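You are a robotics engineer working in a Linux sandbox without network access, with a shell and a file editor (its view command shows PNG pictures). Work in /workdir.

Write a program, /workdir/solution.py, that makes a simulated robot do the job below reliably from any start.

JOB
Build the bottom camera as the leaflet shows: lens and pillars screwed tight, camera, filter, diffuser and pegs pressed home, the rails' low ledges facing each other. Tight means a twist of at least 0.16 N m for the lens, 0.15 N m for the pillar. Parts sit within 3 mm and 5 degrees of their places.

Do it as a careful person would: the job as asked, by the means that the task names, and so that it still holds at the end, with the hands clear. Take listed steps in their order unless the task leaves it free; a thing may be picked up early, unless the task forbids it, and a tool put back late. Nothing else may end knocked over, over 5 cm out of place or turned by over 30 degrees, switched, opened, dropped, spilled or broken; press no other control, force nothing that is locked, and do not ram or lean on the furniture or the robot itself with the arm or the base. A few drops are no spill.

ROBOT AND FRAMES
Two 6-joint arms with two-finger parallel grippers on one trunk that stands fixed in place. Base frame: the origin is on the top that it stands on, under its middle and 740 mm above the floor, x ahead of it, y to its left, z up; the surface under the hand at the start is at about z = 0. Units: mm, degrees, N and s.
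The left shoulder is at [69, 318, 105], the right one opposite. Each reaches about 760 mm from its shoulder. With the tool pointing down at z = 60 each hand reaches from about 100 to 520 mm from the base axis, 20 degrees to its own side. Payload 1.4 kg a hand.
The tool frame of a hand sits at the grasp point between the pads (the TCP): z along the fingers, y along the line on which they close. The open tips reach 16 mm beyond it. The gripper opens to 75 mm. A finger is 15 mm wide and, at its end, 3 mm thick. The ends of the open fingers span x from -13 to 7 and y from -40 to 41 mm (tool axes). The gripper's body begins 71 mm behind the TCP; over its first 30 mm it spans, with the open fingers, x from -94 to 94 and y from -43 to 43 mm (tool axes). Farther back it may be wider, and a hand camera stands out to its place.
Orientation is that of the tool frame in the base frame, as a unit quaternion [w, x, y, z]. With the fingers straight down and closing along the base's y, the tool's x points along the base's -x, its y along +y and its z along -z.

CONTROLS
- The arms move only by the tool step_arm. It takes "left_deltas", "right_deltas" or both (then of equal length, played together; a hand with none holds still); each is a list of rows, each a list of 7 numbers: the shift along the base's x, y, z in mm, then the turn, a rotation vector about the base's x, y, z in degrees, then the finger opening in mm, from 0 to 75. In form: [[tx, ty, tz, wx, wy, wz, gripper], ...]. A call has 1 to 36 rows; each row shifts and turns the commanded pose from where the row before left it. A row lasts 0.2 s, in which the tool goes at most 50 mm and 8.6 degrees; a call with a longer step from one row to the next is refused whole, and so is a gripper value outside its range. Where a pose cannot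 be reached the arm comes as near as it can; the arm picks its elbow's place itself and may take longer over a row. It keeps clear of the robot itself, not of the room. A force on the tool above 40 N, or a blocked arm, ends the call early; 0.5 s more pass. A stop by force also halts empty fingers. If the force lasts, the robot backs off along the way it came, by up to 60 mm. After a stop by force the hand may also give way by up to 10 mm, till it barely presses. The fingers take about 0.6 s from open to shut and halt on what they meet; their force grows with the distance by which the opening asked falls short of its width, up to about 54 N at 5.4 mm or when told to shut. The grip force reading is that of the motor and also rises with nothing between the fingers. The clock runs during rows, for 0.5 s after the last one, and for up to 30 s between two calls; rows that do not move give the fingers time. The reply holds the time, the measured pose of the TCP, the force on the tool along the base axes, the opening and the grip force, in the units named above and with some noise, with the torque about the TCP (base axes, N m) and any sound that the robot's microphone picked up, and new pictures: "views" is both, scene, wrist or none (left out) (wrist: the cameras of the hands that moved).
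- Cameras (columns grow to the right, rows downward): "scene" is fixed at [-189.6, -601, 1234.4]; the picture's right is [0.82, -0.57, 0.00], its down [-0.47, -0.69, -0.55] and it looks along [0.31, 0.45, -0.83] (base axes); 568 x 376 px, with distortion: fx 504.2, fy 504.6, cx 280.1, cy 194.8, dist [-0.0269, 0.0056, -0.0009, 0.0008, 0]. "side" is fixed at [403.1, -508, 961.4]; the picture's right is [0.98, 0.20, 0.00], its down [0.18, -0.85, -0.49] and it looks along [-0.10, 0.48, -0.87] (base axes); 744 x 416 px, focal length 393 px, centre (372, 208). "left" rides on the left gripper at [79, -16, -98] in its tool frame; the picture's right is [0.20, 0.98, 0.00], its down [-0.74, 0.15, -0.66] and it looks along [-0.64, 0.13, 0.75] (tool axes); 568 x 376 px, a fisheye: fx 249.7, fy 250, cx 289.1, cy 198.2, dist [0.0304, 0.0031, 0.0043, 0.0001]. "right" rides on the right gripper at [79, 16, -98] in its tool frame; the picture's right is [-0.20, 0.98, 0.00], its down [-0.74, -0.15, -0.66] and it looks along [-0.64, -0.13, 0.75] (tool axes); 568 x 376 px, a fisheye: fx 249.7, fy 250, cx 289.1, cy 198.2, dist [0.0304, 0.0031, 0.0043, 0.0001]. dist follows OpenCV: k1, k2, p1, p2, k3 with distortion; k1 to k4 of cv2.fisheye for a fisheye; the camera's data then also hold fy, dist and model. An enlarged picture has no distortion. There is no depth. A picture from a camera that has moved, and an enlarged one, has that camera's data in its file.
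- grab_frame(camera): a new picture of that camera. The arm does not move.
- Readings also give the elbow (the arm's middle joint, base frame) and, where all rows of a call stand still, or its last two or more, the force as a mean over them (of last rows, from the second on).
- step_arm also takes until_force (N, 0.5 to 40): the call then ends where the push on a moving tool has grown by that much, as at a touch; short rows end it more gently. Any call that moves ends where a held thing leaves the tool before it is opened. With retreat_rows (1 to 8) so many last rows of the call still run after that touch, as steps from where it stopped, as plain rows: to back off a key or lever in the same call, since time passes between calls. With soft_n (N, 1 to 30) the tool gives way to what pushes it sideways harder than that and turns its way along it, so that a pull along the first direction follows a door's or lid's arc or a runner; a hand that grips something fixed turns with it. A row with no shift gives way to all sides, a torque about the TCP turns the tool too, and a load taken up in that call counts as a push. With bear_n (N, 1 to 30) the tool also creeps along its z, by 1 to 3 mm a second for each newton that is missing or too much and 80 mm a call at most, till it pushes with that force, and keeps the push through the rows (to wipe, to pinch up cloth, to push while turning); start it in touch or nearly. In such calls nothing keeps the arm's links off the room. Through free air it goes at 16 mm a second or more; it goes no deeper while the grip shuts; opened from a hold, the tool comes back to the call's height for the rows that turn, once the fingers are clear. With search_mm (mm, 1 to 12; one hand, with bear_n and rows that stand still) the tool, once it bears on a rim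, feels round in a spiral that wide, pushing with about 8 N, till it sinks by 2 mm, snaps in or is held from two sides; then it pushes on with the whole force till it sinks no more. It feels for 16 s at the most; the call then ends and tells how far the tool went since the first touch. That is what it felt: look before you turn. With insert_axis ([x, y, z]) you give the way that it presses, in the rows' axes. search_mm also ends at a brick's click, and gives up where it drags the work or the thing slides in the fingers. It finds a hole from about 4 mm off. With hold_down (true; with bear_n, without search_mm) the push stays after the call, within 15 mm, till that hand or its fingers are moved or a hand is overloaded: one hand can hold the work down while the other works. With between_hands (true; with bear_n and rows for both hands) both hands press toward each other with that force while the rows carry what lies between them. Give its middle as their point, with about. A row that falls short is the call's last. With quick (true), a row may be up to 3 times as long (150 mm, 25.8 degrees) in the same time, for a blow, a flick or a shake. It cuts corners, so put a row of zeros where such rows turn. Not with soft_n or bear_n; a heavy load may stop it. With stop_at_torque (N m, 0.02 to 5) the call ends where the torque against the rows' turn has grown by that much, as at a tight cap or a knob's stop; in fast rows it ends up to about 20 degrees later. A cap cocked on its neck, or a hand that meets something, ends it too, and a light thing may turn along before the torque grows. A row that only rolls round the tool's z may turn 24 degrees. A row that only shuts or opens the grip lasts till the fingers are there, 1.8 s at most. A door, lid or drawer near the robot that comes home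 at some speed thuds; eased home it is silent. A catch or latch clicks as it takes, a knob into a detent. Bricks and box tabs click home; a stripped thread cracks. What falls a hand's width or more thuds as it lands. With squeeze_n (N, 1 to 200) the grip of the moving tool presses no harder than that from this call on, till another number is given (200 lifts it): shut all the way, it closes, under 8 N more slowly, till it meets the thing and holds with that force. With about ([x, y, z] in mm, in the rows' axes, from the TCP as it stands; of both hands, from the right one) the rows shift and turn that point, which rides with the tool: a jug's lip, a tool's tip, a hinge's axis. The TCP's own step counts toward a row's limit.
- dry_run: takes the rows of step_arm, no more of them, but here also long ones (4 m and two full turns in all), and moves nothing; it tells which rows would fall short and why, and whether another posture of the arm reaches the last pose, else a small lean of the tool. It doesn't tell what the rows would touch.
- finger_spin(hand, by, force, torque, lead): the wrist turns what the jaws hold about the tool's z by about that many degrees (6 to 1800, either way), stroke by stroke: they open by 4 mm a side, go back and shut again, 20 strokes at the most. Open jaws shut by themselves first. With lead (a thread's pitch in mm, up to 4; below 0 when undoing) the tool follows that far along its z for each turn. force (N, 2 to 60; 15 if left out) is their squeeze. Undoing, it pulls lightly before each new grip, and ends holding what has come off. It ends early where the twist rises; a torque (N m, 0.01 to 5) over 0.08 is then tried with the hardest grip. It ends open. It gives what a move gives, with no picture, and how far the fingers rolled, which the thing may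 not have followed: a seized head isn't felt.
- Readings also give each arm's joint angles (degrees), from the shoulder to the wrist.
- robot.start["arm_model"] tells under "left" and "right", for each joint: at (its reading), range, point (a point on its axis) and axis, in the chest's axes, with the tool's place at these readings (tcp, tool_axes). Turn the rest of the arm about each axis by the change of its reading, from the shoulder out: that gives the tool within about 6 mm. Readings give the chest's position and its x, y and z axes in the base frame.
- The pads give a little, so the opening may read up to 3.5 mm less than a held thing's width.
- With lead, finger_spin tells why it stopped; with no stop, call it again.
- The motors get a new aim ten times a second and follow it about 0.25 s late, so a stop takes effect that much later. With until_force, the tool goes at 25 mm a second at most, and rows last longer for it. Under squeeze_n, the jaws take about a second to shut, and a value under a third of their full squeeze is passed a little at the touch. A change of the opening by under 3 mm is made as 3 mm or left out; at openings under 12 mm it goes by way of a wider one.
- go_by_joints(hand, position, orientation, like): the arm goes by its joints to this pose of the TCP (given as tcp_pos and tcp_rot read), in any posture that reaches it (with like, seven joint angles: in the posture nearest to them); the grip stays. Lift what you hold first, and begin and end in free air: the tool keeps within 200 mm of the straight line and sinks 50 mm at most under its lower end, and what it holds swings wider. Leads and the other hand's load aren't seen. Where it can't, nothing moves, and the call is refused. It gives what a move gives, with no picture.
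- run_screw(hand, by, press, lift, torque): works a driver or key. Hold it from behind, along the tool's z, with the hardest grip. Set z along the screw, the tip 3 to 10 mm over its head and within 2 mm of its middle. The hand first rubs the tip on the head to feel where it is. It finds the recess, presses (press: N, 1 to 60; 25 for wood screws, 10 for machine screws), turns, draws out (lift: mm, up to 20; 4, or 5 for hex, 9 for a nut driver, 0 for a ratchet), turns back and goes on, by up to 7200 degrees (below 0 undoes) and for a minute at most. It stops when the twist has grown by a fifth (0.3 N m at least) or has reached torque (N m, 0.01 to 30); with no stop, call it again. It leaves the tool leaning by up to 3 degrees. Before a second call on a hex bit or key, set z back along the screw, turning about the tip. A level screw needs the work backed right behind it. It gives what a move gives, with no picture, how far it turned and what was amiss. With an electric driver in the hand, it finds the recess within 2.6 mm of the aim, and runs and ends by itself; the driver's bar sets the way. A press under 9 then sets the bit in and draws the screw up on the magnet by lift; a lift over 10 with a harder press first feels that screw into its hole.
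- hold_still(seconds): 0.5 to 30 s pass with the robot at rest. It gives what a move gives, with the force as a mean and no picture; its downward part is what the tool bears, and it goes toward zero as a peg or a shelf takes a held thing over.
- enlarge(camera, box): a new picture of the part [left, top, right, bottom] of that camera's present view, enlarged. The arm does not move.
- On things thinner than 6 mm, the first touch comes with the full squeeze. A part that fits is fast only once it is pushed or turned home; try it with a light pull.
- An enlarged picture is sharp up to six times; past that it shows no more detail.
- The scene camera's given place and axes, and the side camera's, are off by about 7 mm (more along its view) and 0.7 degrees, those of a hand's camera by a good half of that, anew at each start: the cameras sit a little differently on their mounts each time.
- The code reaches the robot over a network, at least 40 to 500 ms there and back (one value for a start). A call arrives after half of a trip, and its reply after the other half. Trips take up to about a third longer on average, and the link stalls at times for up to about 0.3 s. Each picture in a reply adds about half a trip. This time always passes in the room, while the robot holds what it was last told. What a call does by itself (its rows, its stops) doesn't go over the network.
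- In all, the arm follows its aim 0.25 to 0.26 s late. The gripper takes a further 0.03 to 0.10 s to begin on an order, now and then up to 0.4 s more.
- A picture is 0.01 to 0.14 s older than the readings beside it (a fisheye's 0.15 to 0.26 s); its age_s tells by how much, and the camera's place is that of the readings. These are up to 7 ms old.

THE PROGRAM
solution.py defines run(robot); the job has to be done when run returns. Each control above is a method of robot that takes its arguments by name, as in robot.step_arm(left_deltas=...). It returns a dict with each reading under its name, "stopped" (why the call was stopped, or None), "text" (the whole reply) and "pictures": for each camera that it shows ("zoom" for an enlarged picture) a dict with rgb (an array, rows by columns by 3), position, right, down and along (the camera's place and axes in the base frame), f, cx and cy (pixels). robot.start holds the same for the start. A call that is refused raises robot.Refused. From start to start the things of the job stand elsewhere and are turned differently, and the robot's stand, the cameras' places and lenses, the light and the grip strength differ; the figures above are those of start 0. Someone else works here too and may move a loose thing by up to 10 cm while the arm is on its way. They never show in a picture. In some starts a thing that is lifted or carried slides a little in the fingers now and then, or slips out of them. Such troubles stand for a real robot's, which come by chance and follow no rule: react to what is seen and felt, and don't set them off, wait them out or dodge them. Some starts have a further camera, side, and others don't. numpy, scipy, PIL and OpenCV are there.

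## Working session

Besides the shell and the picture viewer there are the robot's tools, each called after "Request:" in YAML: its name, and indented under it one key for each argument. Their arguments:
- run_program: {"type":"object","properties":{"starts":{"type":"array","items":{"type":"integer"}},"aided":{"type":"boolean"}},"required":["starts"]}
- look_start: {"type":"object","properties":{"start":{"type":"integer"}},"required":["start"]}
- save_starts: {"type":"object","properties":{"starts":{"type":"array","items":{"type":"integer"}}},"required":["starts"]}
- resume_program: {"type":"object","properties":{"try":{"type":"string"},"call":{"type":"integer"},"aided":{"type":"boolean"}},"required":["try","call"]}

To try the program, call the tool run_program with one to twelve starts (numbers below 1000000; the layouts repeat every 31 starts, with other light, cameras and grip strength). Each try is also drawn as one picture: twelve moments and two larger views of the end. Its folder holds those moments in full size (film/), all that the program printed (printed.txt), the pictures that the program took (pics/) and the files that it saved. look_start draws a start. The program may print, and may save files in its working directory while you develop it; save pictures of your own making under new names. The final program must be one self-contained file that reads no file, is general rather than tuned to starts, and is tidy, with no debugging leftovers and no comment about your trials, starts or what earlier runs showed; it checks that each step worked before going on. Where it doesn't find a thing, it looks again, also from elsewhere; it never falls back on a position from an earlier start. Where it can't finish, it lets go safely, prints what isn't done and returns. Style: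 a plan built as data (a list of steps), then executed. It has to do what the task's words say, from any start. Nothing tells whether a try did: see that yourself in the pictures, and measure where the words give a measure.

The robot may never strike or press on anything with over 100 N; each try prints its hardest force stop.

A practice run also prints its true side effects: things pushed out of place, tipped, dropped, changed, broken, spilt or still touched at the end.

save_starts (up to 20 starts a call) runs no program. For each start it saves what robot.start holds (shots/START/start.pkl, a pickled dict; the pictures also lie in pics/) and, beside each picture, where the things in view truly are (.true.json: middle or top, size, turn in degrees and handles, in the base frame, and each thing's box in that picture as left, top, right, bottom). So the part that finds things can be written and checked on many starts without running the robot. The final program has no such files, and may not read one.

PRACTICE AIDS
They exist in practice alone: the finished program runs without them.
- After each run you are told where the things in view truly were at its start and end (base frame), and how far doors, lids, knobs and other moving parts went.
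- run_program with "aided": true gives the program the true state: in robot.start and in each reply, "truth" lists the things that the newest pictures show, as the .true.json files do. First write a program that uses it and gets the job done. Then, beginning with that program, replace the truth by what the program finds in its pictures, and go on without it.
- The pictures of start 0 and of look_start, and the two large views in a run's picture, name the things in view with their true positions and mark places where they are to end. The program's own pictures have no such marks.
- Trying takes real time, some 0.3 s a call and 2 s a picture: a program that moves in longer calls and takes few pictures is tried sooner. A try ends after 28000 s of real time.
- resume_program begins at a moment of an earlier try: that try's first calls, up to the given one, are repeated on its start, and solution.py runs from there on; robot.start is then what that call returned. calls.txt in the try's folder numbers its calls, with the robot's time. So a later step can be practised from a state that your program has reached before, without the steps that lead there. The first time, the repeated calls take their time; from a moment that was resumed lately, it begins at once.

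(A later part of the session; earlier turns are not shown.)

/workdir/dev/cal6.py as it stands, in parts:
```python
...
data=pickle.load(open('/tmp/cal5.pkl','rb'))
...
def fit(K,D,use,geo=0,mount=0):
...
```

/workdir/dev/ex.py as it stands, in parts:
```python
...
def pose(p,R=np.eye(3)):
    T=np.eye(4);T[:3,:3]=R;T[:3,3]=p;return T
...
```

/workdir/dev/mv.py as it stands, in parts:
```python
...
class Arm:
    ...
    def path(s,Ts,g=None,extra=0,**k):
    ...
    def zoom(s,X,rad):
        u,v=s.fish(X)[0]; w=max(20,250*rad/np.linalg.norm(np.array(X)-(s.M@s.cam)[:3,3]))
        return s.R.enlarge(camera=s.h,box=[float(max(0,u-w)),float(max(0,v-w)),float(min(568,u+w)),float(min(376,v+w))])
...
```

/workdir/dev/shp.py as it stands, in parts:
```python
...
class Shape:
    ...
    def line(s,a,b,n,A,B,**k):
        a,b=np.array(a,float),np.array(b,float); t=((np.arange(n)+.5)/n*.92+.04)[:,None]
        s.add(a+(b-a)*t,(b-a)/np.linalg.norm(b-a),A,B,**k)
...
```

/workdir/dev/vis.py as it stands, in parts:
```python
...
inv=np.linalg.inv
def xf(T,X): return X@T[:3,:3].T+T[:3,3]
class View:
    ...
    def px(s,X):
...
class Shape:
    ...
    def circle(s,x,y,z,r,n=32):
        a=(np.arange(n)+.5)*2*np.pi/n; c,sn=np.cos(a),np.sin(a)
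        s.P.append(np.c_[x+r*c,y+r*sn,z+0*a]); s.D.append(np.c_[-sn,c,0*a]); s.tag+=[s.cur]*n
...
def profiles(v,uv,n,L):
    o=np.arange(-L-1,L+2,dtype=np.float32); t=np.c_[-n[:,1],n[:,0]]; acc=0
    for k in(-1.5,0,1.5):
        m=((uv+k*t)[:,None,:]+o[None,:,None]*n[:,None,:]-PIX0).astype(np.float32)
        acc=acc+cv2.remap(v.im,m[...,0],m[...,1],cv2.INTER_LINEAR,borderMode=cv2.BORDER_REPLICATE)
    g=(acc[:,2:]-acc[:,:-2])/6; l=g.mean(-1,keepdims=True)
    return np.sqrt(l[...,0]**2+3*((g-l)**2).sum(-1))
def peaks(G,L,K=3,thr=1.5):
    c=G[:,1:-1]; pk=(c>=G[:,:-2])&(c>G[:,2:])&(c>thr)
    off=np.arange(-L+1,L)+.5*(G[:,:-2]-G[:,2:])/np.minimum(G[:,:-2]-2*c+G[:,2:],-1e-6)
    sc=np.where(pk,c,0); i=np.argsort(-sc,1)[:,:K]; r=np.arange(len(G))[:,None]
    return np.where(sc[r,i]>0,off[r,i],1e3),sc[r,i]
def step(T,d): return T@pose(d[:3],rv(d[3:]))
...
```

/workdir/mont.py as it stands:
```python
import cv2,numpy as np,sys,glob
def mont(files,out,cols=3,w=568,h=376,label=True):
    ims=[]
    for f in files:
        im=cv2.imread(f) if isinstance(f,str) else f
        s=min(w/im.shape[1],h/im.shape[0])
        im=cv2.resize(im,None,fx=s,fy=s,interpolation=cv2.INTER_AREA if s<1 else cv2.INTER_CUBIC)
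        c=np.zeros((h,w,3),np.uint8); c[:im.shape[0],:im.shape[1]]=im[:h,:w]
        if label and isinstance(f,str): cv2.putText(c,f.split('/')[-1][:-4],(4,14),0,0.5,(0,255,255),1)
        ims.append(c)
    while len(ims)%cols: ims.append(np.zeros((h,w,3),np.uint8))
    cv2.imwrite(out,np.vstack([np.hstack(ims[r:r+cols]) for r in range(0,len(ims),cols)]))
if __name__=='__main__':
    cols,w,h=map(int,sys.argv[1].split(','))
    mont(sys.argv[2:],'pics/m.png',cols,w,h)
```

```bash
cd /workdir; cat runs/009*/log.txt
```

```text
ilc
0 [0.88 1.09 1.78 0.13 0.35 0.26 0.33 0.36 0.21 0.12 0.16 0.26] [0.3 0.4 0.6 0.8 1.2 1.3 1.3 1.4 1.5 1.7 1.8 2.7]
1 [0.59 0.46 0.48 0.2  0.18 0.18 0.21 0.2  0.18 0.15 0.24 0.2 ] [0.1 0.1 0.3 0.3 0.4 0.4 0.7 0.7 0.9 1.  1.  1.5]
2 [0.78 0.7  0.6  0.14 0.13 0.1  0.21 0.25 0.29 0.2  0.2  0.24] [0.2 0.4 0.5 0.5 0.5 0.7 1.  1.3 1.3 1.3 1.7 1.7]
3 [0.41 0.52 0.65 0.16 0.14 0.13 0.14 0.19 0.2  0.19 0.17 0.19] [0.3 0.4 0.5 0.5 0.6 0.6 0.7 0.7 0.7 0.7 0.9 1. ]
4 [0.49 0.69 0.58 0.15 0.16 0.13 0.17 0.15 0.18 0.19 0.17 0.2 ] [0.1 0.2 0.4 0.5 0.5 0.6 0.7 0.9 1.  1.1 1.3 1.5]
5 [0.57 0.56 0.6  0.18 0.15 0.08 0.14 0.23 0.24 0.18 0.21 0.1 ] [0.2 0.3 0.4 0.5 0.5 0.5 0.6 0.6 1.  1.1 1.1 1.6]
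ilcslow
0 [0.77 0.94 1.81 0.19 0.38 0.28 0.29 0.41 0.27 0.26 0.22 0.2 ] [0.2 0.3 0.3 0.6 0.6 0.6 0.8 1.3 1.5 1.7 2.  2.2]
1 [0.58 0.8  0.89 0.12 0.14 0.16 0.22 0.16 0.28 0.2  0.14 0.22] [0.1 0.1 0.3 0.5 0.5 0.6 0.7 1.1 1.1 1.2 1.6 2. ]
2 [0.53 0.72 0.58 0.09 0.16 0.13 0.19 0.2  0.23 0.19 0.11 0.17] [0.1 0.3 0.4 0.4 0.4 0.7 0.7 0.8 0.8 0.9 1.2 2.1]
3 [0.59 0.53 0.98 0.16 0.14 0.13 0.17 0.17 0.27 0.25 0.2  0.2 ] [0.3 0.4 0.4 0.5 0.5 0.6 0.7 0.8 0.8 1.  1.2 1.4]
4 [0.61 0.63 0.77 0.16 0.16 0.16 0.21 0.13 0.21 0.23 0.16 0.2 ] [0.3 0.3 0.5 0.5 0.6 0.7 0.9 1.  1.  1.2 1.2 1.5]
5 [0.61 0.65 0.72 0.12 0.11 0.11 0.21 0.19 0.26 0.22 0.15 0.23] [0.3 0.4 0.5 0.5 0.6 0.6 0.8 0.8 1.  1.2 1.4 1.6]
dither
0 [1.05 1.18 2.06 0.24 0.57 0.27 0.23 0.43 0.25 0.26 0.28 0.31] [0.3 0.6 0.7 0.9 1.  1.1 1.4 1.4 2.  2.  2.5 2.8]
1 [0.73 0.59 1.11 0.1  0.23 0.17 0.15 0.27 0.21 0.15 0.13 0.17] [0.2 0.2 0.2 0.5 0.6 0.9 0.9 1.1 1.1 1.2 1.4 1.5]
2 [0.71 0.43 1.4  0.11 0.22 0.13 0.12 0.2  0.24 0.16 0.14 0.17] [0.2 0.3 0.4 0.4 0.4 0.6 0.7 0.9 1.  1.1 1.3 1.5]
3 [0.71 0.46 1.02 0.09 0.21 0.09 0.08 0.18 0.17 0.12 0.07 0.11] [0.  0.1 0.3 0.3 0.4 0.7 0.7 0.8 1.1 1.2 1.3 1.6]
4 [0.45 0.39 0.62 0.06 0.14 0.14 0.08 0.13 0.17 0.15 0.08 0.13] [0.1 0.3 0.3 0.3 0.3 0.4 0.4 0.6 0.6 0.9 1.  1. ]
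5 [0.51 0.32 0.75 0.06 0.11 0.1  0.07 0.11 0.21 0.11 0.08 0.08] [0.2 0.2 0.3 0.3 0.3 0.4 0.4 0.4 0.5 0.6 1.2 1.2]
band
0 [0.92 1.39 1.83 0.13 0.48 0.3  0.24 0.42 0.29 0.26 0.18 0.25] [0.6 0.7 0.8 0.9 0.9 1.  1.1 1.7 2.1 2.3 2.5 3. ]
1 [0.6  0.65 1.22 0.21 0.29 0.17 0.2  0.21 0.21 0.28 0.25 0.24] [0.6 0.7 0.8 0.9 0.9 0.9 0.9 0.9 0.9 0.9 1.  1.1]
2 [0.92 0.59 1.11 0.15 0.31 0.23 0.14 0.23 0.22 0.16 0.13 0.2 ] [0.  0.4 0.5 0.5 0.8 0.8 1.2 1.2 1.3 1.4 1.6 1.7]
3 [0.96 0.54 0.78 0.13 0.28 0.15 0.1  0.11 0.16 0.26 0.15 0.16] [0.1 0.4 0.5 0.6 0.6 0.7 0.7 0.8 1.4 1.7 1.8 1.9]
4 [0.61 0.58 0.64 0.15 0.25 0.2  0.13 0.16 0.21 0.27 0.16 0.16] [0.3 0.3 0.4 0.4 0.5 0.6 0.7 0.8 1.  1.3 1.4 1.4]
5 [0.72 0.39 0.73 0.09 0.23 0.14 0.1  0.11 0.17 0.17 0.13 0.17] [0.3 0.4 0.5 0.5 0.6 0.7 0.8 0.9 1.  1.  1.1 1.3]
```

```bash
cd /workdir; export OMP_NUM_THREADS=1 OPENBLAS_NUM_THREADS=1; cat > /tmp/t.py <<'E'
import pickle,sys; sys.path.insert(0,'/workdir/dev'); sys.path.insert(0,'/workdir')
from cal6 import *; from mont import mont
cal={}
for key,(K,D) in data.items():
    p,ev,es,n0,ng=fit(K,D,'o',0,1); p2=fit(K,D,'od',1,0)[0]; print(key,'cam',p[:6],p2[:6],'o',p[6:12],'mount',p[ng:ng+6]); cal[key]=(p[:6],p[6:12],p[ng:ng+6])
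pickle.dump(cal,open('/tmp/calp.pkl','wb'))
st,rec=pickle.load(open('runs/007_start0/rec.pkl','rb'))
ims=[]
for i,r in enumerate(rec):
    if r[0]=='fingers' and r[1]['hand']=='left':
        M=tcp(r[2],'left'); print('g',r[2]['left_grip_width'])
        v=View(rec[i+1][2]['pictures']['zoom']); ims.append((255*(v.rgb[:,:,::-1]/255)**.5).astype(np.uint8))
st6,rec6=pickle.load(open('runs/006_start0/rec.pkl','rb'))
for i,r in enumerate(rec6):
    if r[0]=='other':
        v=View(rec6[i+1][2]['pictures']['zoom']); ims.append((255*(v.rgb[:,:,::-1]/255)**.5).astype(np.uint8))
        c=cal['005_start0','left']; K=data['005_start0','left'][0]; M=tcp(r[2],'left'); C=step(np.eye(4),c[2])@K.fk(K.ik(M)+c[1])@step(inv(M)@v.T,c[0])
        c=cal['005_start0','right']; K=data['005_start0','right'][0]; T=step(np.eye(4),c[2])@K.fk(K.ik(tcp(r[2],'right'))+c[1]); g=r[2]['right_grip_width']
        print(len(ims)-1,xf(inv(T),C[:3,3]))
        im=ims[-1]=np.ascontiguousarray(ims[-1])
        for sg in(-1,1):
            for z in(16,0,-20,-40,-60,-71):
                a,b=v.px(xf(inv(C)@T,np.array([[10,sg*g/2,z],[-90,sg*g/2,z]]))).astype(int); cv2.line(im,a,b,(0,0,255) if sg>0 else (0,255,0),1)
            for x in(0,-44,-90):
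                a,b=v.px(xf(inv(C)@T,np.array([[x,sg*g/2,16],[x,sg*g/2,-71]]))).astype(int); cv2.line(im,a,b,(0,0,255) if sg>0 else (0,255,0),1)
mont([ims[k][:400,100:] for k in(5,6,7,8,11,12)],'pics/m.png',3,620,530)
E
python /tmp/t.py
```

```text
('005_start0', 'left') cam [ 1.08  2.04 -9.59 -0.43 -0.29 -0.26] [ 0.92  1.42 -8.93 -0.24 -0.15 -0.13] o [ 1.62 -0.23 -0.22 -4.05 -1.25 -2.13] mount [-7.08 -2.64 -1.67  0.03 -0.05  2.12]
('005_start0', 'right') cam [-1.14  3.28  7.97  0.64  0.08  0.12] [-0.63  1.95  7.66  0.24  0.    0.03] o [-0.3   1.    0.35  0.5   0.8  -0.14] mount [ 2.52 -1.28 -3.82  0.2  -1.3   0.74]
('005_start7', 'left') cam [ 0.47  1.39 -0.57 -0.03  0.37  0.3 ] [0.44 1.03 0.41 0.02 0.17 0.12] o [ 2.85 -0.   -0.1  -5.2  -0.22 -0.18] mount [-6.7   2.99 -0.08  0.4  -0.21  2.34]
('005_start7', 'right') cam [-0.49  1.52  1.81 -0.6   0.04  0.15] [-0.45  1.22 -0.02 -0.42  0.    0.11] o [ 1.83  0.62 -1.12 -0.94  2.23  4.22] mount [-3.23 -1.77 -1.6   0.05 -0.35 -1.14]
g 75.0
g 50.0
g 25.1
g 0.0
4 [ 294.12  135.82 -120.36]
5 [ 122.87  300.83 -117.3 ]
6 [-126.18  300.68 -115.8 ]
7 [-294.92  126.7  -128.03]
8 [-298.38 -119.86 -127.97]
9 [ 293.17  130.58 -126.46]
10 [ 123.04  301.59 -118.26]
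11 [-124.94  300.87 -116.63]
12 [-296.8   127.29 -128.13]
13 [-298.97 -119.08 -126.67]
```

View /workdir/pics/m.png

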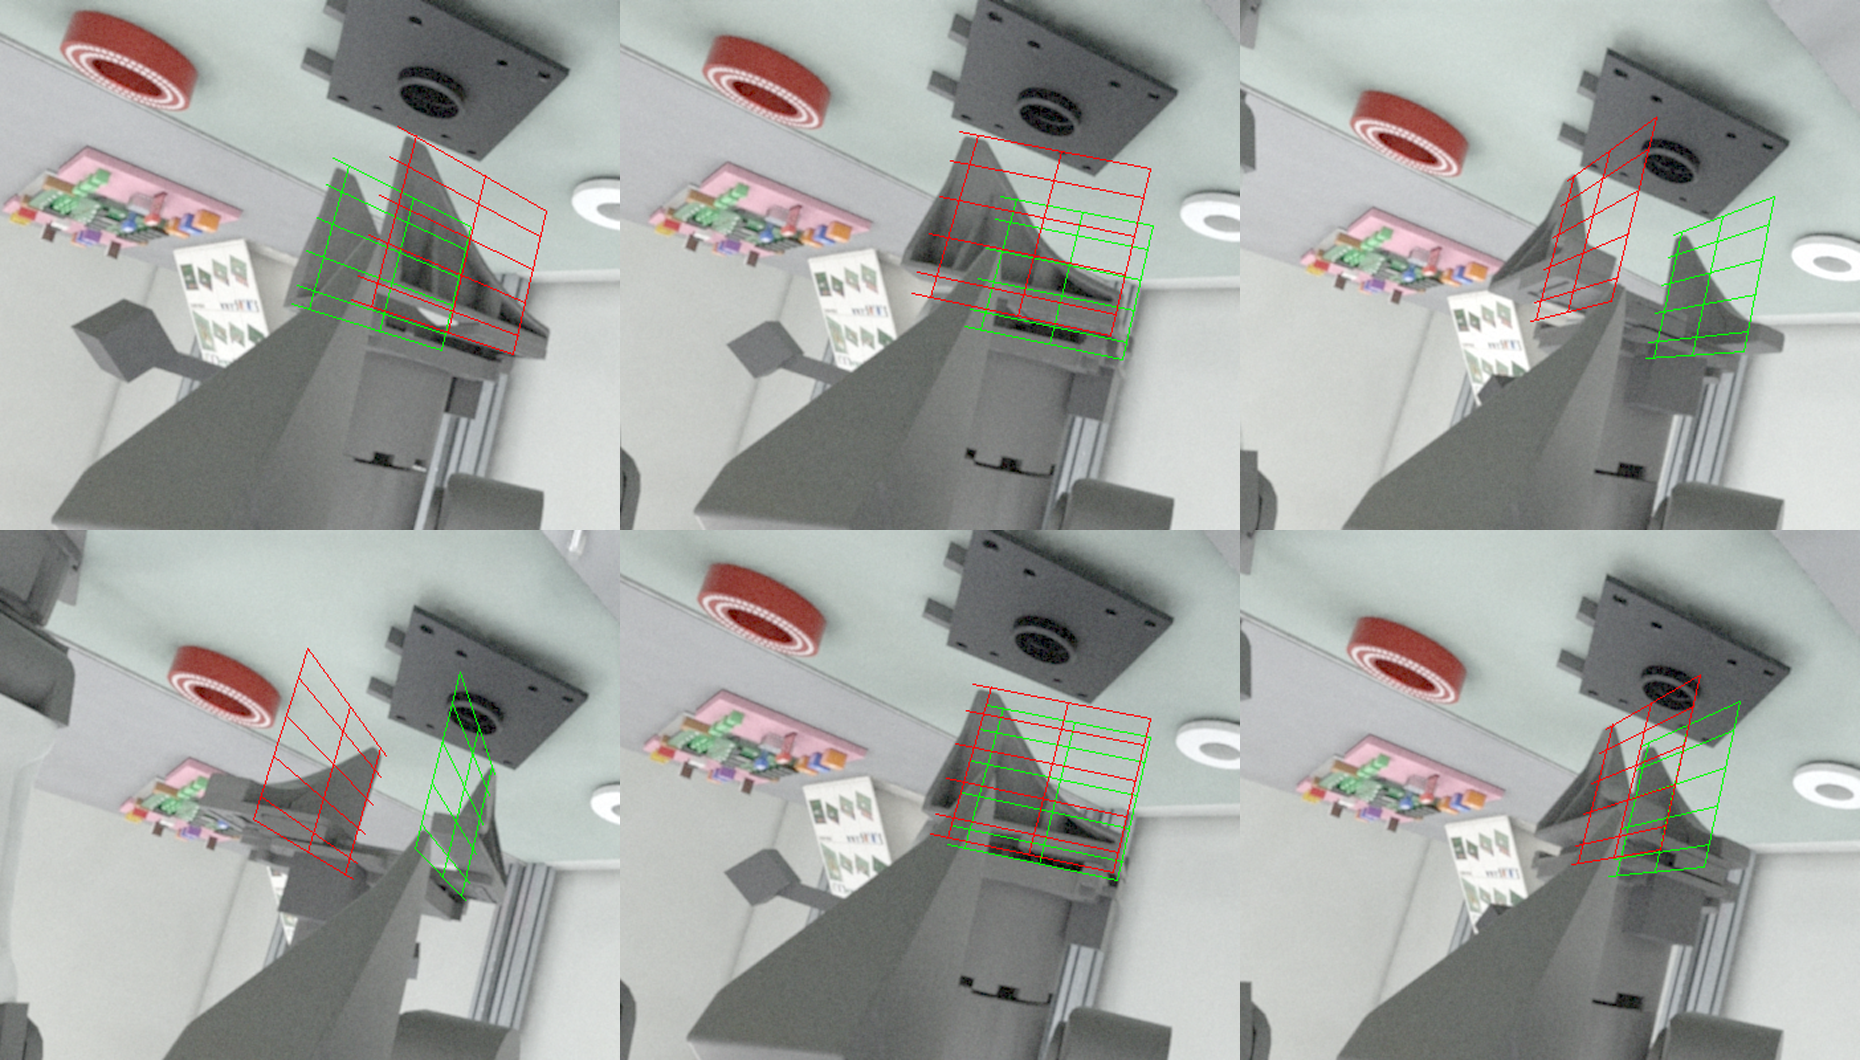

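```bash
cd /workdir; export OMP_NUM_THREADS=1 OPENBLAS_NUM_THREADS=1; cat > dev/fing.py <<'E'
import pickle,sys; sys.path.insert(0,'/workdir/dev'); sys.path.insert(0,'/workdir')
from shp import *; from mont import mont
cal=pickle.load(open('/tmp/calp.pkl','rb'))
V=[]
for run,n in(('007',3),('006',1)):
    st,rec=pickle.load(open(f'runs/{run}_start0/rec.pkl','rb'))
    for i,r in enumerate(rec):
        if r[0]=='fingers':
            h=r[1]['hand']
            for k in range(1,n+1): V.append((View(rec[i+k][2]['pictures']['zoom']),h,r[2][h+'_grip_width'],tcp(r[2],h)))
cam0={}
for h in('left','right'):
    Es=np.array([inv(M)@v.T for v,hh,g,M in V if hh==h]); print(h,Es[:,:3,3].mean(0),Rot.from_matrix(Es[:,:3,:3]).mean().as_matrix().round(4).tolist())
    cam0[h]=pose(Es[:,:3,3].mean(0),Rot.from_matrix(Es[:,:3,:3]).mean().as_matrix())
cp={h:cal['005_start0',h][0].copy() for h in cam0}
C=step(cam0['left'],cp['left']); k=568/520
for name,a,b in(('tip in',(320,130),(232,111)),('tip out',(302,121),(248,108)),('okink',(183,260),(368,293)),('ikink',(316,210),(196,187))):
    f=lambda X:np.r_[V[1][0].px(xf(inv(C),np.array([X[0],-X[1]-37.5,X[2]])))-np.array(a)*k,V[2][0].px(xf(inv(C),np.array([X[0],X[1]+37.5,X[2]])))-np.array(b)*k]
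    s=least_squares(f,[0,0,0.]); print(name,s.x,s.fun)
E
python dev/fing.py
```

```text
left [ 78.6  -17.07 -98.35] [[0.2028, -0.7377, -0.6439], [0.9792, 0.1528, 0.1334], [-0.0, -0.6576, 0.7534]]
right [ 78.53  15.72 -98.05] [[-0.2028, -0.7388, -0.6427], [0.9792, -0.1535, -0.1326], [-0.0007, -0.6562, 0.7546]]
tip in [ 3.    1.76 17.27] [ 0.02 -0.08 -0.01  0.08]
tip out [ 2.66  4.11 18.98] [ 0.01 -0.04 -0.01  0.04]
okink [  5.     8.65 -12.  ] [-0.25  1.56  0.25 -1.56]
ikink [-8.41  1.96 17.78] [ 0.09 -0.55 -0.09  0.54]
```

```bash
cd /workdir; export OMP_NUM_THREADS=1 OPENBLAS_NUM_THREADS=1; cat >> dev/fing.py <<'E'
P0=np.array([[3,1.7,17.3],[-8.4,1.9,17.8],[-25,1.9,-12],[2.7,4.1,17],[5,8.6,-12],[12,27,-50],[12,2,-40]])
FREE=np.ones((7,3),bool); FREE[[2,3,5,6],2]=False
def pts(P,g,eye):
    X=[];D=[];ID=[]
    for sg in(-1,1):
        Q=(P+[0,g/2,0])*[1,sg,1]; inner=sg*eye[1]<g/2+1
        for k,(a,b,n) in enumerate([(3,4,16),(4,5,16),(0,1,10),(1,2,16),(0,6,16)]):
            if k in(2,3) and(not inner or g<20) or k==4 and(inner or g<20): continue
            t=np.linspace(.1,.9,n)[:,None]; X.append(Q[a]+(Q[b]-Q[a])*t); D.append(np.tile(Q[b]-Q[a],(n,1))); ID+=[k]*n
    return np.vstack(X),np.vstack(D),np.array(ID)
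def unpack(x):
    P=P0.copy(); P[FREE]=x[12:]; return P,{'left':x[:6],'right':x[6:12]}
x=np.r_[cp['left'],cp['right'],P0[FREE]]; x0=x.copy()
for L in(30,20,12,8,5,3,3):
    P,c=unpack(x); O=[]
    for v,h,g,M in V:
        T=inv(step(cam0[h],c[h])); X,D,ID=pts(P,g,cam0[h][:3,3]); uv=v.px(xf(T,X)); t=v.px(xf(T,X+.001*D))-uv; n=np.c_[t[:,1],-t[:,0]]/np.linalg.norm(t,axis=1)[:,None]
        LL=int(max(3,L*v.f[0]/1400)); G=profiles(v,uv,n,LL); off,sc=peaks(G,LL,1); ok=(sc[:,0]>6)&(uv>3).all(1)&(uv<564).all(1); O.append((ok,uv+n*off,n,ID))
    def f(x):
        P,c=unpack(x); r=[]
        for (v,h,g,M),(ok,y,n,ID) in zip(V,O):
            X=pts(P,g,cam0[h][:3,3])[0]; r.append(((v.px(xf(inv(step(cam0[h],c[h])),X))-y)*n).sum(1)[ok])
        return np.r_[np.concatenate(r),(x-x0)[:12]/np.tile([2,2,4,.3,.3,.3],2),(x-x0)[12:]/10]
    s=least_squares(f,x,loss='cauchy',f_scale=max(.7,L/5),max_nfev=15); x=s.x
ID=np.concatenate([o[3][o[0]] for o in O]); print([np.median(np.abs(s.fun[:len(ID)][ID==k])).round(2) for k in range(5)])
P,c=unpack(x); print(P,c)
ims=[]
for k in(0,1,2,9,10,11,12,18):
    v,h,g,M=V[k]; im=(255*(v.rgb[:,:,::-1]/255)**.6).astype(np.uint8).copy()
    for u in v.px(xf(inv(step(cam0[h],c[h])),pts(P,g,cam0[h][:3,3])[0])): cv2.circle(im,tuple((u*16).astype(int)),30,(0,0,255),-1,cv2.LINE_AA,4)
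    ims.append(im)
mont(ims,'pics/m.png',4,400,400)
E
python dev/fing.py | tail -10
```

```text
okink [  5.     8.65 -12.  ] [-0.25  1.56  0.25 -1.56]
ikink [-8.41  1.96 17.78] [ 0.09 -0.55 -0.09  0.54]
[np.float64(0.78), np.float64(1.04), np.float64(0.33), np.float64(0.37), np.float64(0.43)]
[[ 16.92  -0.33  12.98]
 [ -8.44   0.03  13.2 ]
 [-28.53   0.49 -12.  ]
 [  3.65  -4.49  17.  ]
 [  8.07   9.02 -23.57]
 [ 15.61  20.64 -50.  ]
 [-32.59   0.55 -40.  ]] {'left': array([ 3.36,  2.89, -7.29, -0.33, -0.96, -0.22]), 'right': array([-1.43,  2.75,  8.31,  0.55,  0.55,  0.08])}
```

View /workdir/pics/m.png

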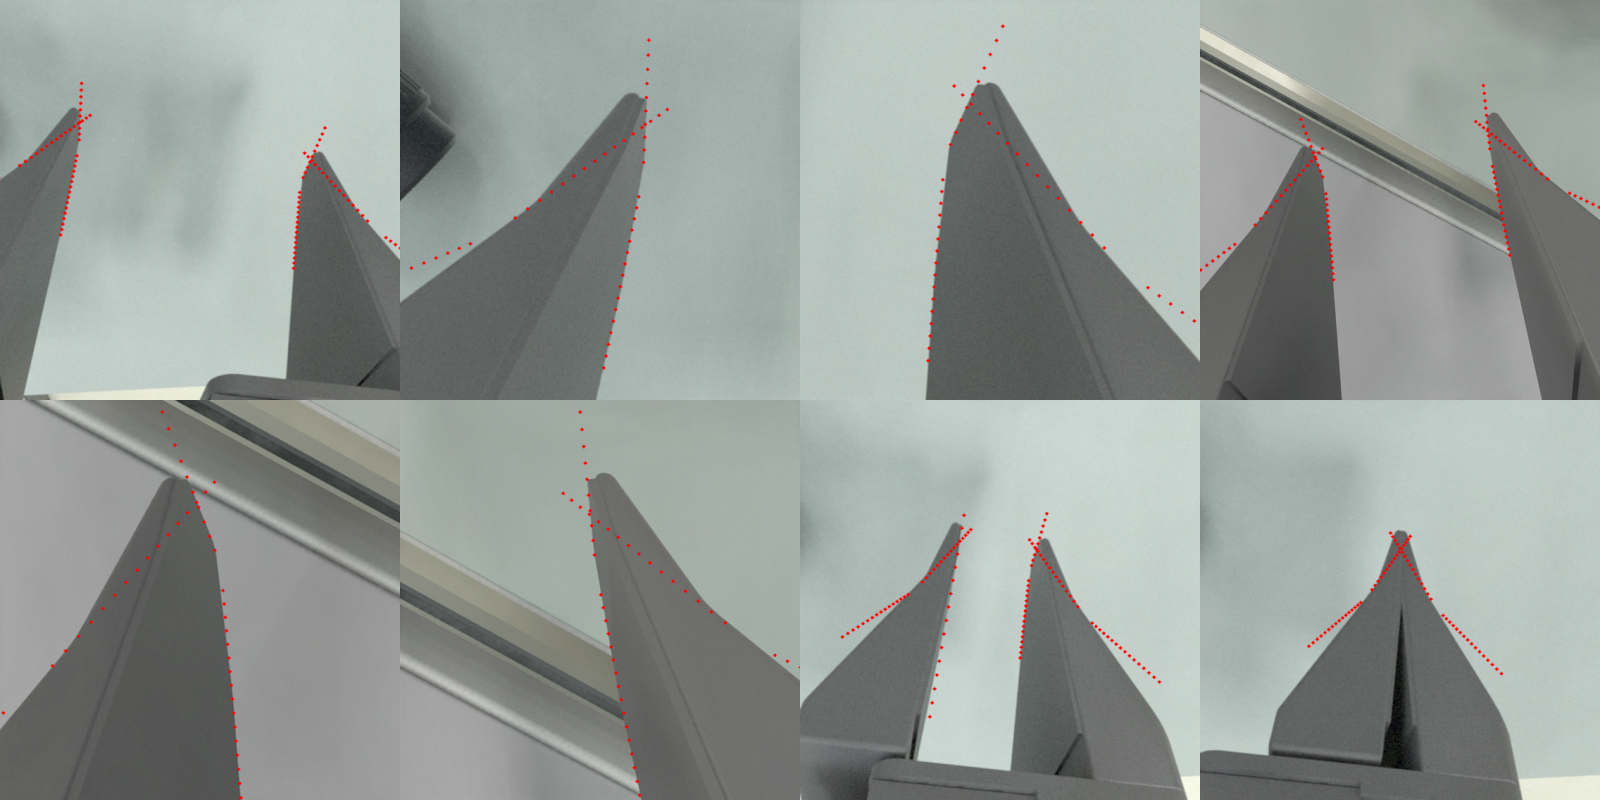

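```bash
cd /workdir; export OMP_NUM_THREADS=1 OPENBLAS_NUM_THREADS=1; sed -i '/^C=step(cam0/,$d' dev/fing.py; cat > dev/fing2.py <<'E'
from fing import *
L=[x for x in V if x[1]=='left'][:12]; ims=[]
C=step(cam0['left'],cp['left'])
for k,(v,h,g,M) in enumerate(L):
    m=(v.im[...,1]<(np.percentile(v.im[...,1],80)+50)/2).astype(np.uint8); im=(255*(v.rgb[:,:,::-1]/255)**.6).astype(np.uint8).copy()
    for c in cv2.findContours(m,cv2.RETR_EXTERNAL,cv2.CHAIN_APPROX_NONE)[0]:
        if cv2.contourArea(c)<20000: continue
        p=cv2.approxPolyDP(c,1.6,True)[:,0]; p=p[(p>2).all(1)&(p<565).all(1)]; print(k,g,p.tolist())
E
python dev/fing2.py | tail -13
```

```text
1 75.0 [[347, 140], [341, 139], [333, 132], [319, 135], [195, 284], [167, 307], [313, 410], [344, 239], [349, 150]]
1 75.0 [[19, 269], [28, 274], [30, 270], [32, 272], [34, 270], [44, 271], [46, 273], [44, 277], [52, 269], [58, 271], [64, 267], [65, 272], [62, 274], [60, 272], [61, 278], [75, 261], [76, 264], [80, 256], [84, 257], [84, 261], [88, 256], [97, 258], [96, 253], [98, 252], [101, 257], [100, 250], [104, 248], [104, 244], [106, 245], [103, 242], [108, 240], [108, 234], [103, 221], [104, 211], [96, 202], [97, 191], [94, 189], [94, 183], [91, 182], [96, 180], [94, 173], [102, 169], [100, 167], [103, 162], [99, 165], [98, 161], [101, 158], [93, 151], [94, 149], [89, 148], [92, 129], [88, 120], [82, 118], [86, 115], [84, 113], [85, 106], [77, 104], [72, 97], [75, 95], [70, 93], [69, 86], [59, 80], [60, 75], [59, 78], [57, 77], [56, 70], [53, 70], [49, 63], [43, 60], [42, 46], [32, 38], [29, 30], [28, 33], [27, 30], [23, 29], [21, 31], [21, 28], [19, 29], [17, 26], [20, 24], [16, 25], [17, 20], [11, 21], [9, 19], [9, 12], [3, 9], [3, 5]]
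2 75.0 [[252, 120], [219, 187], [211, 213], [190, 398], [396, 314], [284, 126], [278, 120], [270, 117], [263, 120]]
3 50.0 [[404, 207], [393, 208], [379, 246], [369, 327], [353, 531], [341, 532], [239, 520], [223, 521], [210, 525], [202, 531], [448, 291]]
3 50.0 [[165, 163], [161, 163], [156, 167], [113, 233], [156, 277], [172, 168]]
4 50.0 [[330, 131], [323, 130], [318, 124], [308, 124], [302, 127], [197, 284], [174, 307], [298, 368], [324, 209], [331, 142]]
5 50.0 [[265, 120], [234, 196], [229, 218], [207, 397], [393, 314], [296, 124], [286, 117]]
6 25.1 [[522, 480], [510, 455], [388, 283], [350, 197], [340, 199], [328, 237], [317, 319], [298, 526], [176, 514], [165, 511], [225, 212], [229, 178], [223, 174], [215, 176], [176, 251], [8, 423]]
7 25.1 [[313, 125], [305, 124], [302, 119], [296, 117], [289, 118], [281, 124], [198, 287], [185, 303], [267, 411], [304, 211], [314, 135]]
8 25.1 [[282, 121], [259, 186], [250, 224], [226, 404], [395, 323], [312, 127], [306, 121], [298, 118], [291, 122]]
9 0.0 [[291, 187], [280, 185], [276, 189], [250, 262], [111, 437], [98, 485], [97, 503], [93, 505], [28, 497], [15, 497], [439, 478], [431, 456], [411, 419], [322, 277]]
10 0.0 [[313, 122], [305, 118], [299, 119], [288, 116], [282, 118], [276, 124], [222, 279], [213, 298], [377, 318], [321, 139]]
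11 0.0 [[313, 122], [305, 118], [287, 116], [276, 124], [222, 279], [213, 298], [377, 318], [321, 139]]
```

```bash
cd /workdir; export OMP_NUM_THREADS=1 OPENBLAS_NUM_THREADS=1; cat > dev/fing2.py <<'E'
from fing import *
L=[x for x in V if x[1]=='left'][:12]
pt={'itip':[(2,1,252,120),(5,1,265,120),(8,1,282,121),(1,-1,348,141),(4,-1,331,132),(7,-1,314,126)],
'ikink':[(2,1,215,198),(5,1,231,203),(8,1,255,200),(1,-1,344,235),(4,-1,324,215)],
'ifar':[(2,1,190,398),(5,1,207,397),(1,-1,313,410)],
'otip':[(2,1,284,126),(5,1,296,124),(8,1,312,127),(1,-1,319,135),(4,-1,302,127),(7,-1,281,124)],
'okink':[(2,1,396,314),(5,1,393,314),(8,1,395,323),(1,-1,190,290),(4,-1,192,290),(7,-1,194,292),(10,1,377,318),(10,-1,218,290)],
'root':[(6,1,510,455),(6,-1,8,423),(9,-1,111,437),(9,1,420,437)]}
def f(x):
    T=inv(step(cam0['left'],x[:6])); r=[(x[:6]-cp['left'])/[1,1,1,.2,.2,.2]]
    for X,o in zip(x[6:].reshape(-1,3),pt.values()):
        for k,sg,u,v in o: r.append((L[k][0].px(xf(T,(X+[0,L[k][2]/2,0])*[1,sg,1]))-(u,v))*[1,.3])
    return np.concatenate(r)
s=least_squares(f,np.r_[cp['left'],np.zeros(18)],loss='soft_l1'); print(s.x[:6]); P0=s.x[6:].reshape(-1,3); print(P0)
def pts(P,g,eye):
    X=[];D=[];ID=[]
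    for sg in(-1,1):
        Q=(P+[0,g/2,0])*[1,sg,1]; inner=sg*eye[1]<g/2-3
        for k,(a,b,n) in enumerate([(3,4,16),(4,5,16),(0,1,8),(1,2,16)]):
            if k in(2,3) and(not inner or g<20): continue
            t=np.linspace(.1,.85,n)[:,None]; X.append(Q[a]+(Q[b]-Q[a])*t); D.append(np.tile(Q[b]-Q[a],(n,1))); ID+=[k]*n
        X.append(Q[3]+[[0,-1,1.]]+P[6]*[1,sg,1]*0) if 0 else None
    return np.vstack(X),np.vstack(D),np.array(ID)
def unpack(x): return x[12:].reshape(-1,3),{'left':x[:6],'right':x[6:12]}
x=np.r_[s.x[:6],cp['right'],P0.ravel()]; x0=np.r_[cp['left'],cp['right'],P0.ravel()]
for L in(20,12,8,5,3,3):
    P,c=unpack(x); O=[]
    for v,h,g,M in V:
        T=inv(step(cam0[h],c[h])); X,D,ID=pts(P,g,cam0[h][:3,3]); uv=v.px(xf(T,X)); t=v.px(xf(T,X+.001*D))-uv; n=np.c_[t[:,1],-t[:,0]]/np.linalg.norm(t,axis=1)[:,None]
        LL=int(max(3,L*v.f[0]/1400)); G=profiles(v,uv,n,LL); off,sc=peaks(G,LL,1); ok=(sc[:,0]>6)&(uv>3).all(1)&(uv<564).all(1); O.append((ok,uv+n*off,n,ID))
    def f(x):
        P,c=unpack(x); r=[]
        for (v,h,g,M),(ok,y,n,ID) in zip(V,O):
            X=pts(P,g,cam0[h][:3,3])[0]; r.append(((v.px(xf(inv(step(cam0[h],c[h])),X))-y)*n).sum(1)[ok]/(L/5+.3))
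        r=np.concatenate(r); r=r/np.sqrt(np.sqrt(1+r*r))
        return np.r_[r,(x-x0)[:12]/np.tile([.7,1,1,.1,.1,.1],2),(x-x0)[12:]/(.1 if L>10 else .5)]
    s=least_squares(f,x,max_nfev=15); x=s.x
ID=np.concatenate([o[3][o[0]] for o in O]); print([np.median(np.abs(s.fun[:len(ID)][ID==k])).round(2) for k in range(4)])
P,c=unpack(x); print(P,c)
ims=[]
for k in(0,1,2,9,10,11,12,18):
    v,h,g,M=V[k]; im=(255*(v.rgb[:,:,::-1]/255)**.6).astype(np.uint8).copy()
    for u in v.px(xf(inv(step(cam0[h],c[h])),pts(P,g,cam0[h][:3,3])[0])): cv2.circle(im,tuple((u*16).astype(int)),30,(0,0,255),-1,cv2.LINE_AA,4)
    ims.append(im)
mont(ims,'pics/m.png',4,330,330)
E
python dev/fing2.py | tail -14
```

```text
[ 3.45  2.19 -9.47 -0.4  -0.85 -0.27]
[[  6.78  -0.02  11.81]
 [ -3.48   0.03  12.16]
 [-17.12   0.08  -2.01]
 [  7.13   2.85  11.27]
 [  7.07   7.43 -14.94]
 [  3.43  24.09 -53.68]]
[np.float64(0.17), np.float64(0.14), np.float64(0.17), np.float64(0.13)]
[[  6.8   -0.08  11.95]
 [ -4.61  -0.04  12.29]
 [-17.49  -0.    -1.65]
 [  6.24   3.    11.3 ]
 [  6.41   7.56 -15.13]
 [  6.51  23.65 -53.94]] {'left': array([ 2.06,  3.18, -8.92, -0.21, -0.39, -0.14]), 'right': array([-0.1 ,  2.77,  6.78,  0.49, -0.09,  0.06])}
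```

View /workdir/pics/m.png

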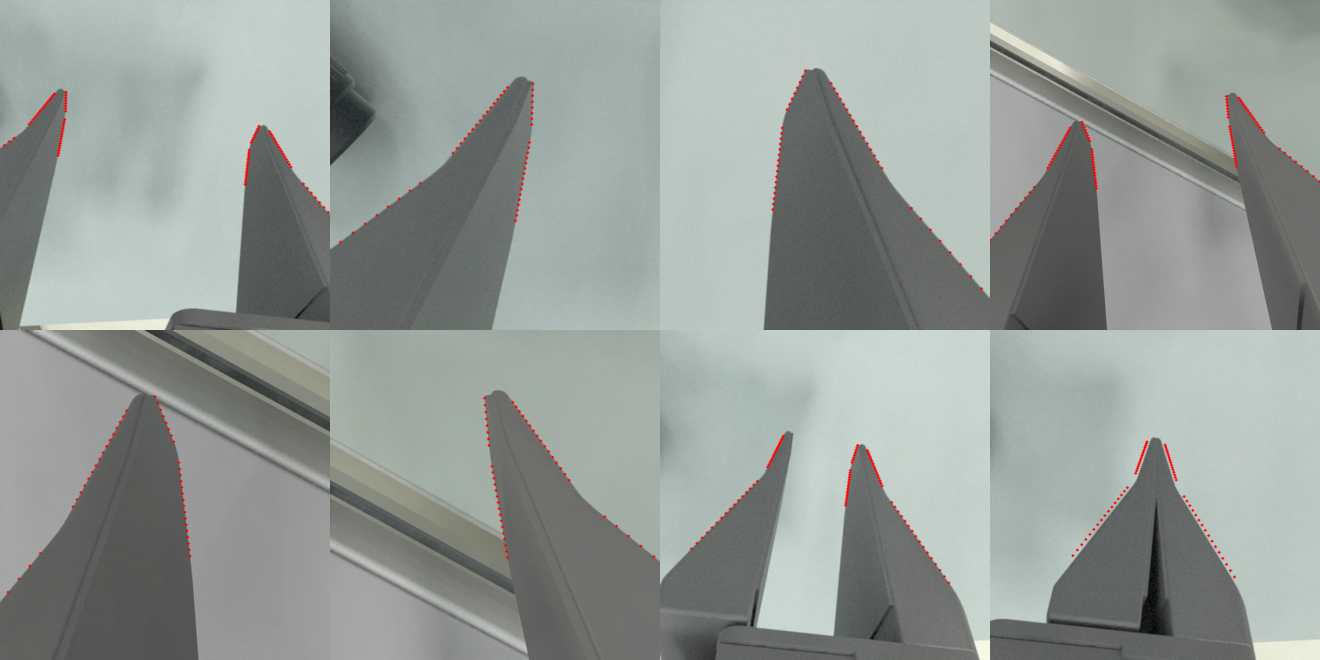

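```bash
cd /workdir; ls runs/002_start0/pics runs/004_start0/pics | head -60; export OMP_NUM_THREADS=1; python - <<'E'
import sys; sys.path.insert(0,'/workdir')
from mont import mont; import glob
mont([f'shots/{s}/pics/000_scene.png' for s in (1,2,4,6,9,11)],'pics/m.png',3,568,376)
E
```

```text
runs/002_start0/pics:
000_left.json
000_left.png
000_right.json
000_right.png
000_scene.json
000_scene.png
000_side.json
000_side.png
001_zoom.json
001_zoom.png
002_zoom.json
002_zoom.png
003_zoom.json
003_zoom.png
004_zoom.json
004_zoom.png
005_zoom.json
005_zoom.png
006_zoom.json
006_zoom.png
007_zoom.json
007_zoom.png
008_zoom.json
008_zoom.png
009_zoom.json
009_zoom.png
010_zoom.json
010_zoom.png

runs/004_start0/pics:
000_left.json
000_left.png
000_right.json
000_right.png
000_scene.json
000_scene.png
000_side.json
000_side.png
```

View /workdir/pics/m.png

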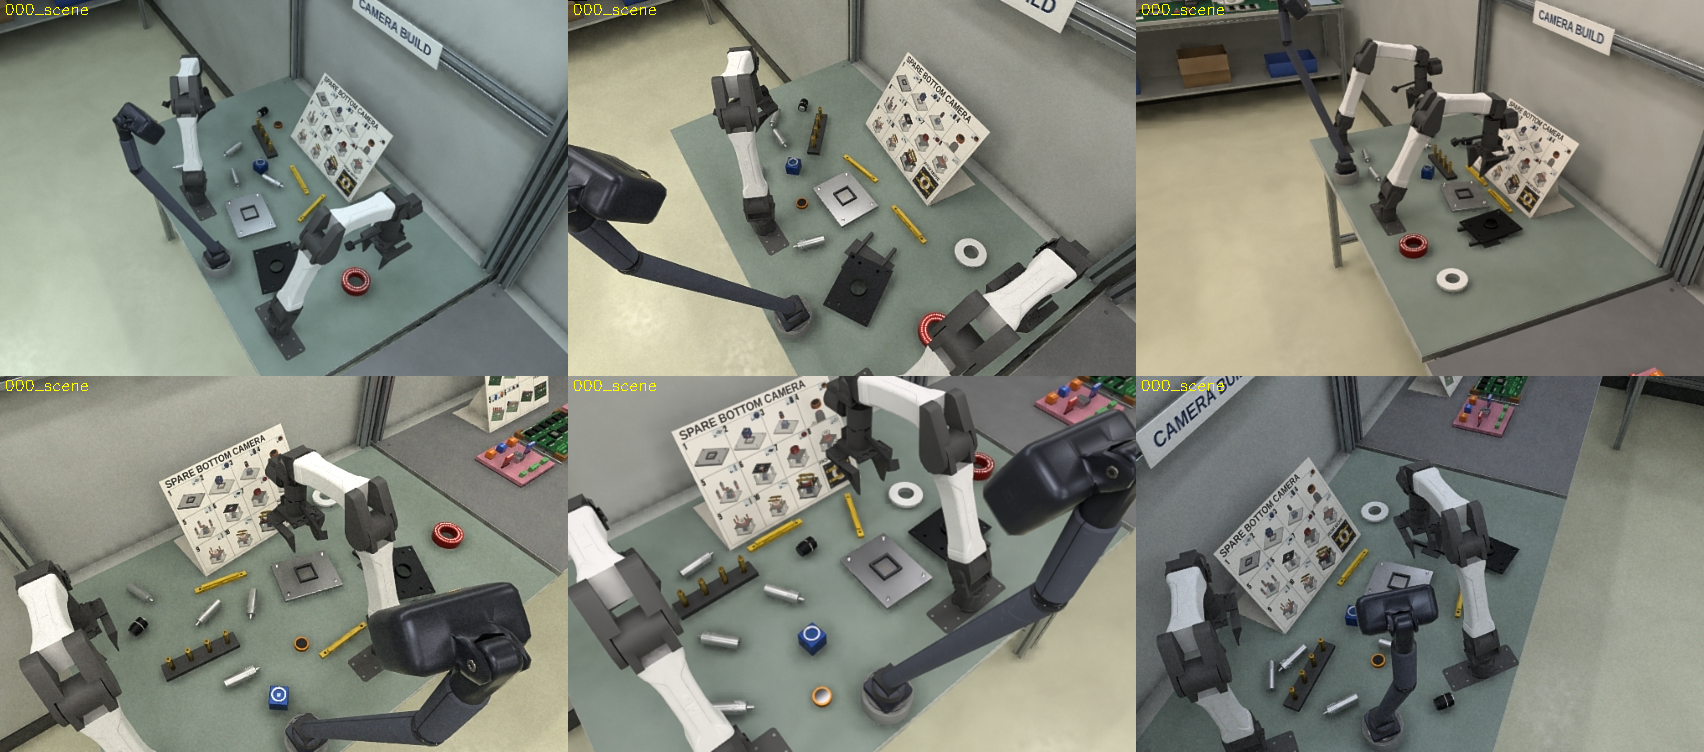

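```bash
cd /workdir; python - <<'E'
import sys; sys.path.insert(0,'/workdir')
from mont import mont; import glob
f=sorted(glob.glob('runs/002_start0/pics/*zoom.png')); print(len(f))
mont(f,'pics/m.png',6,240,160)
E
```

```text
10
```

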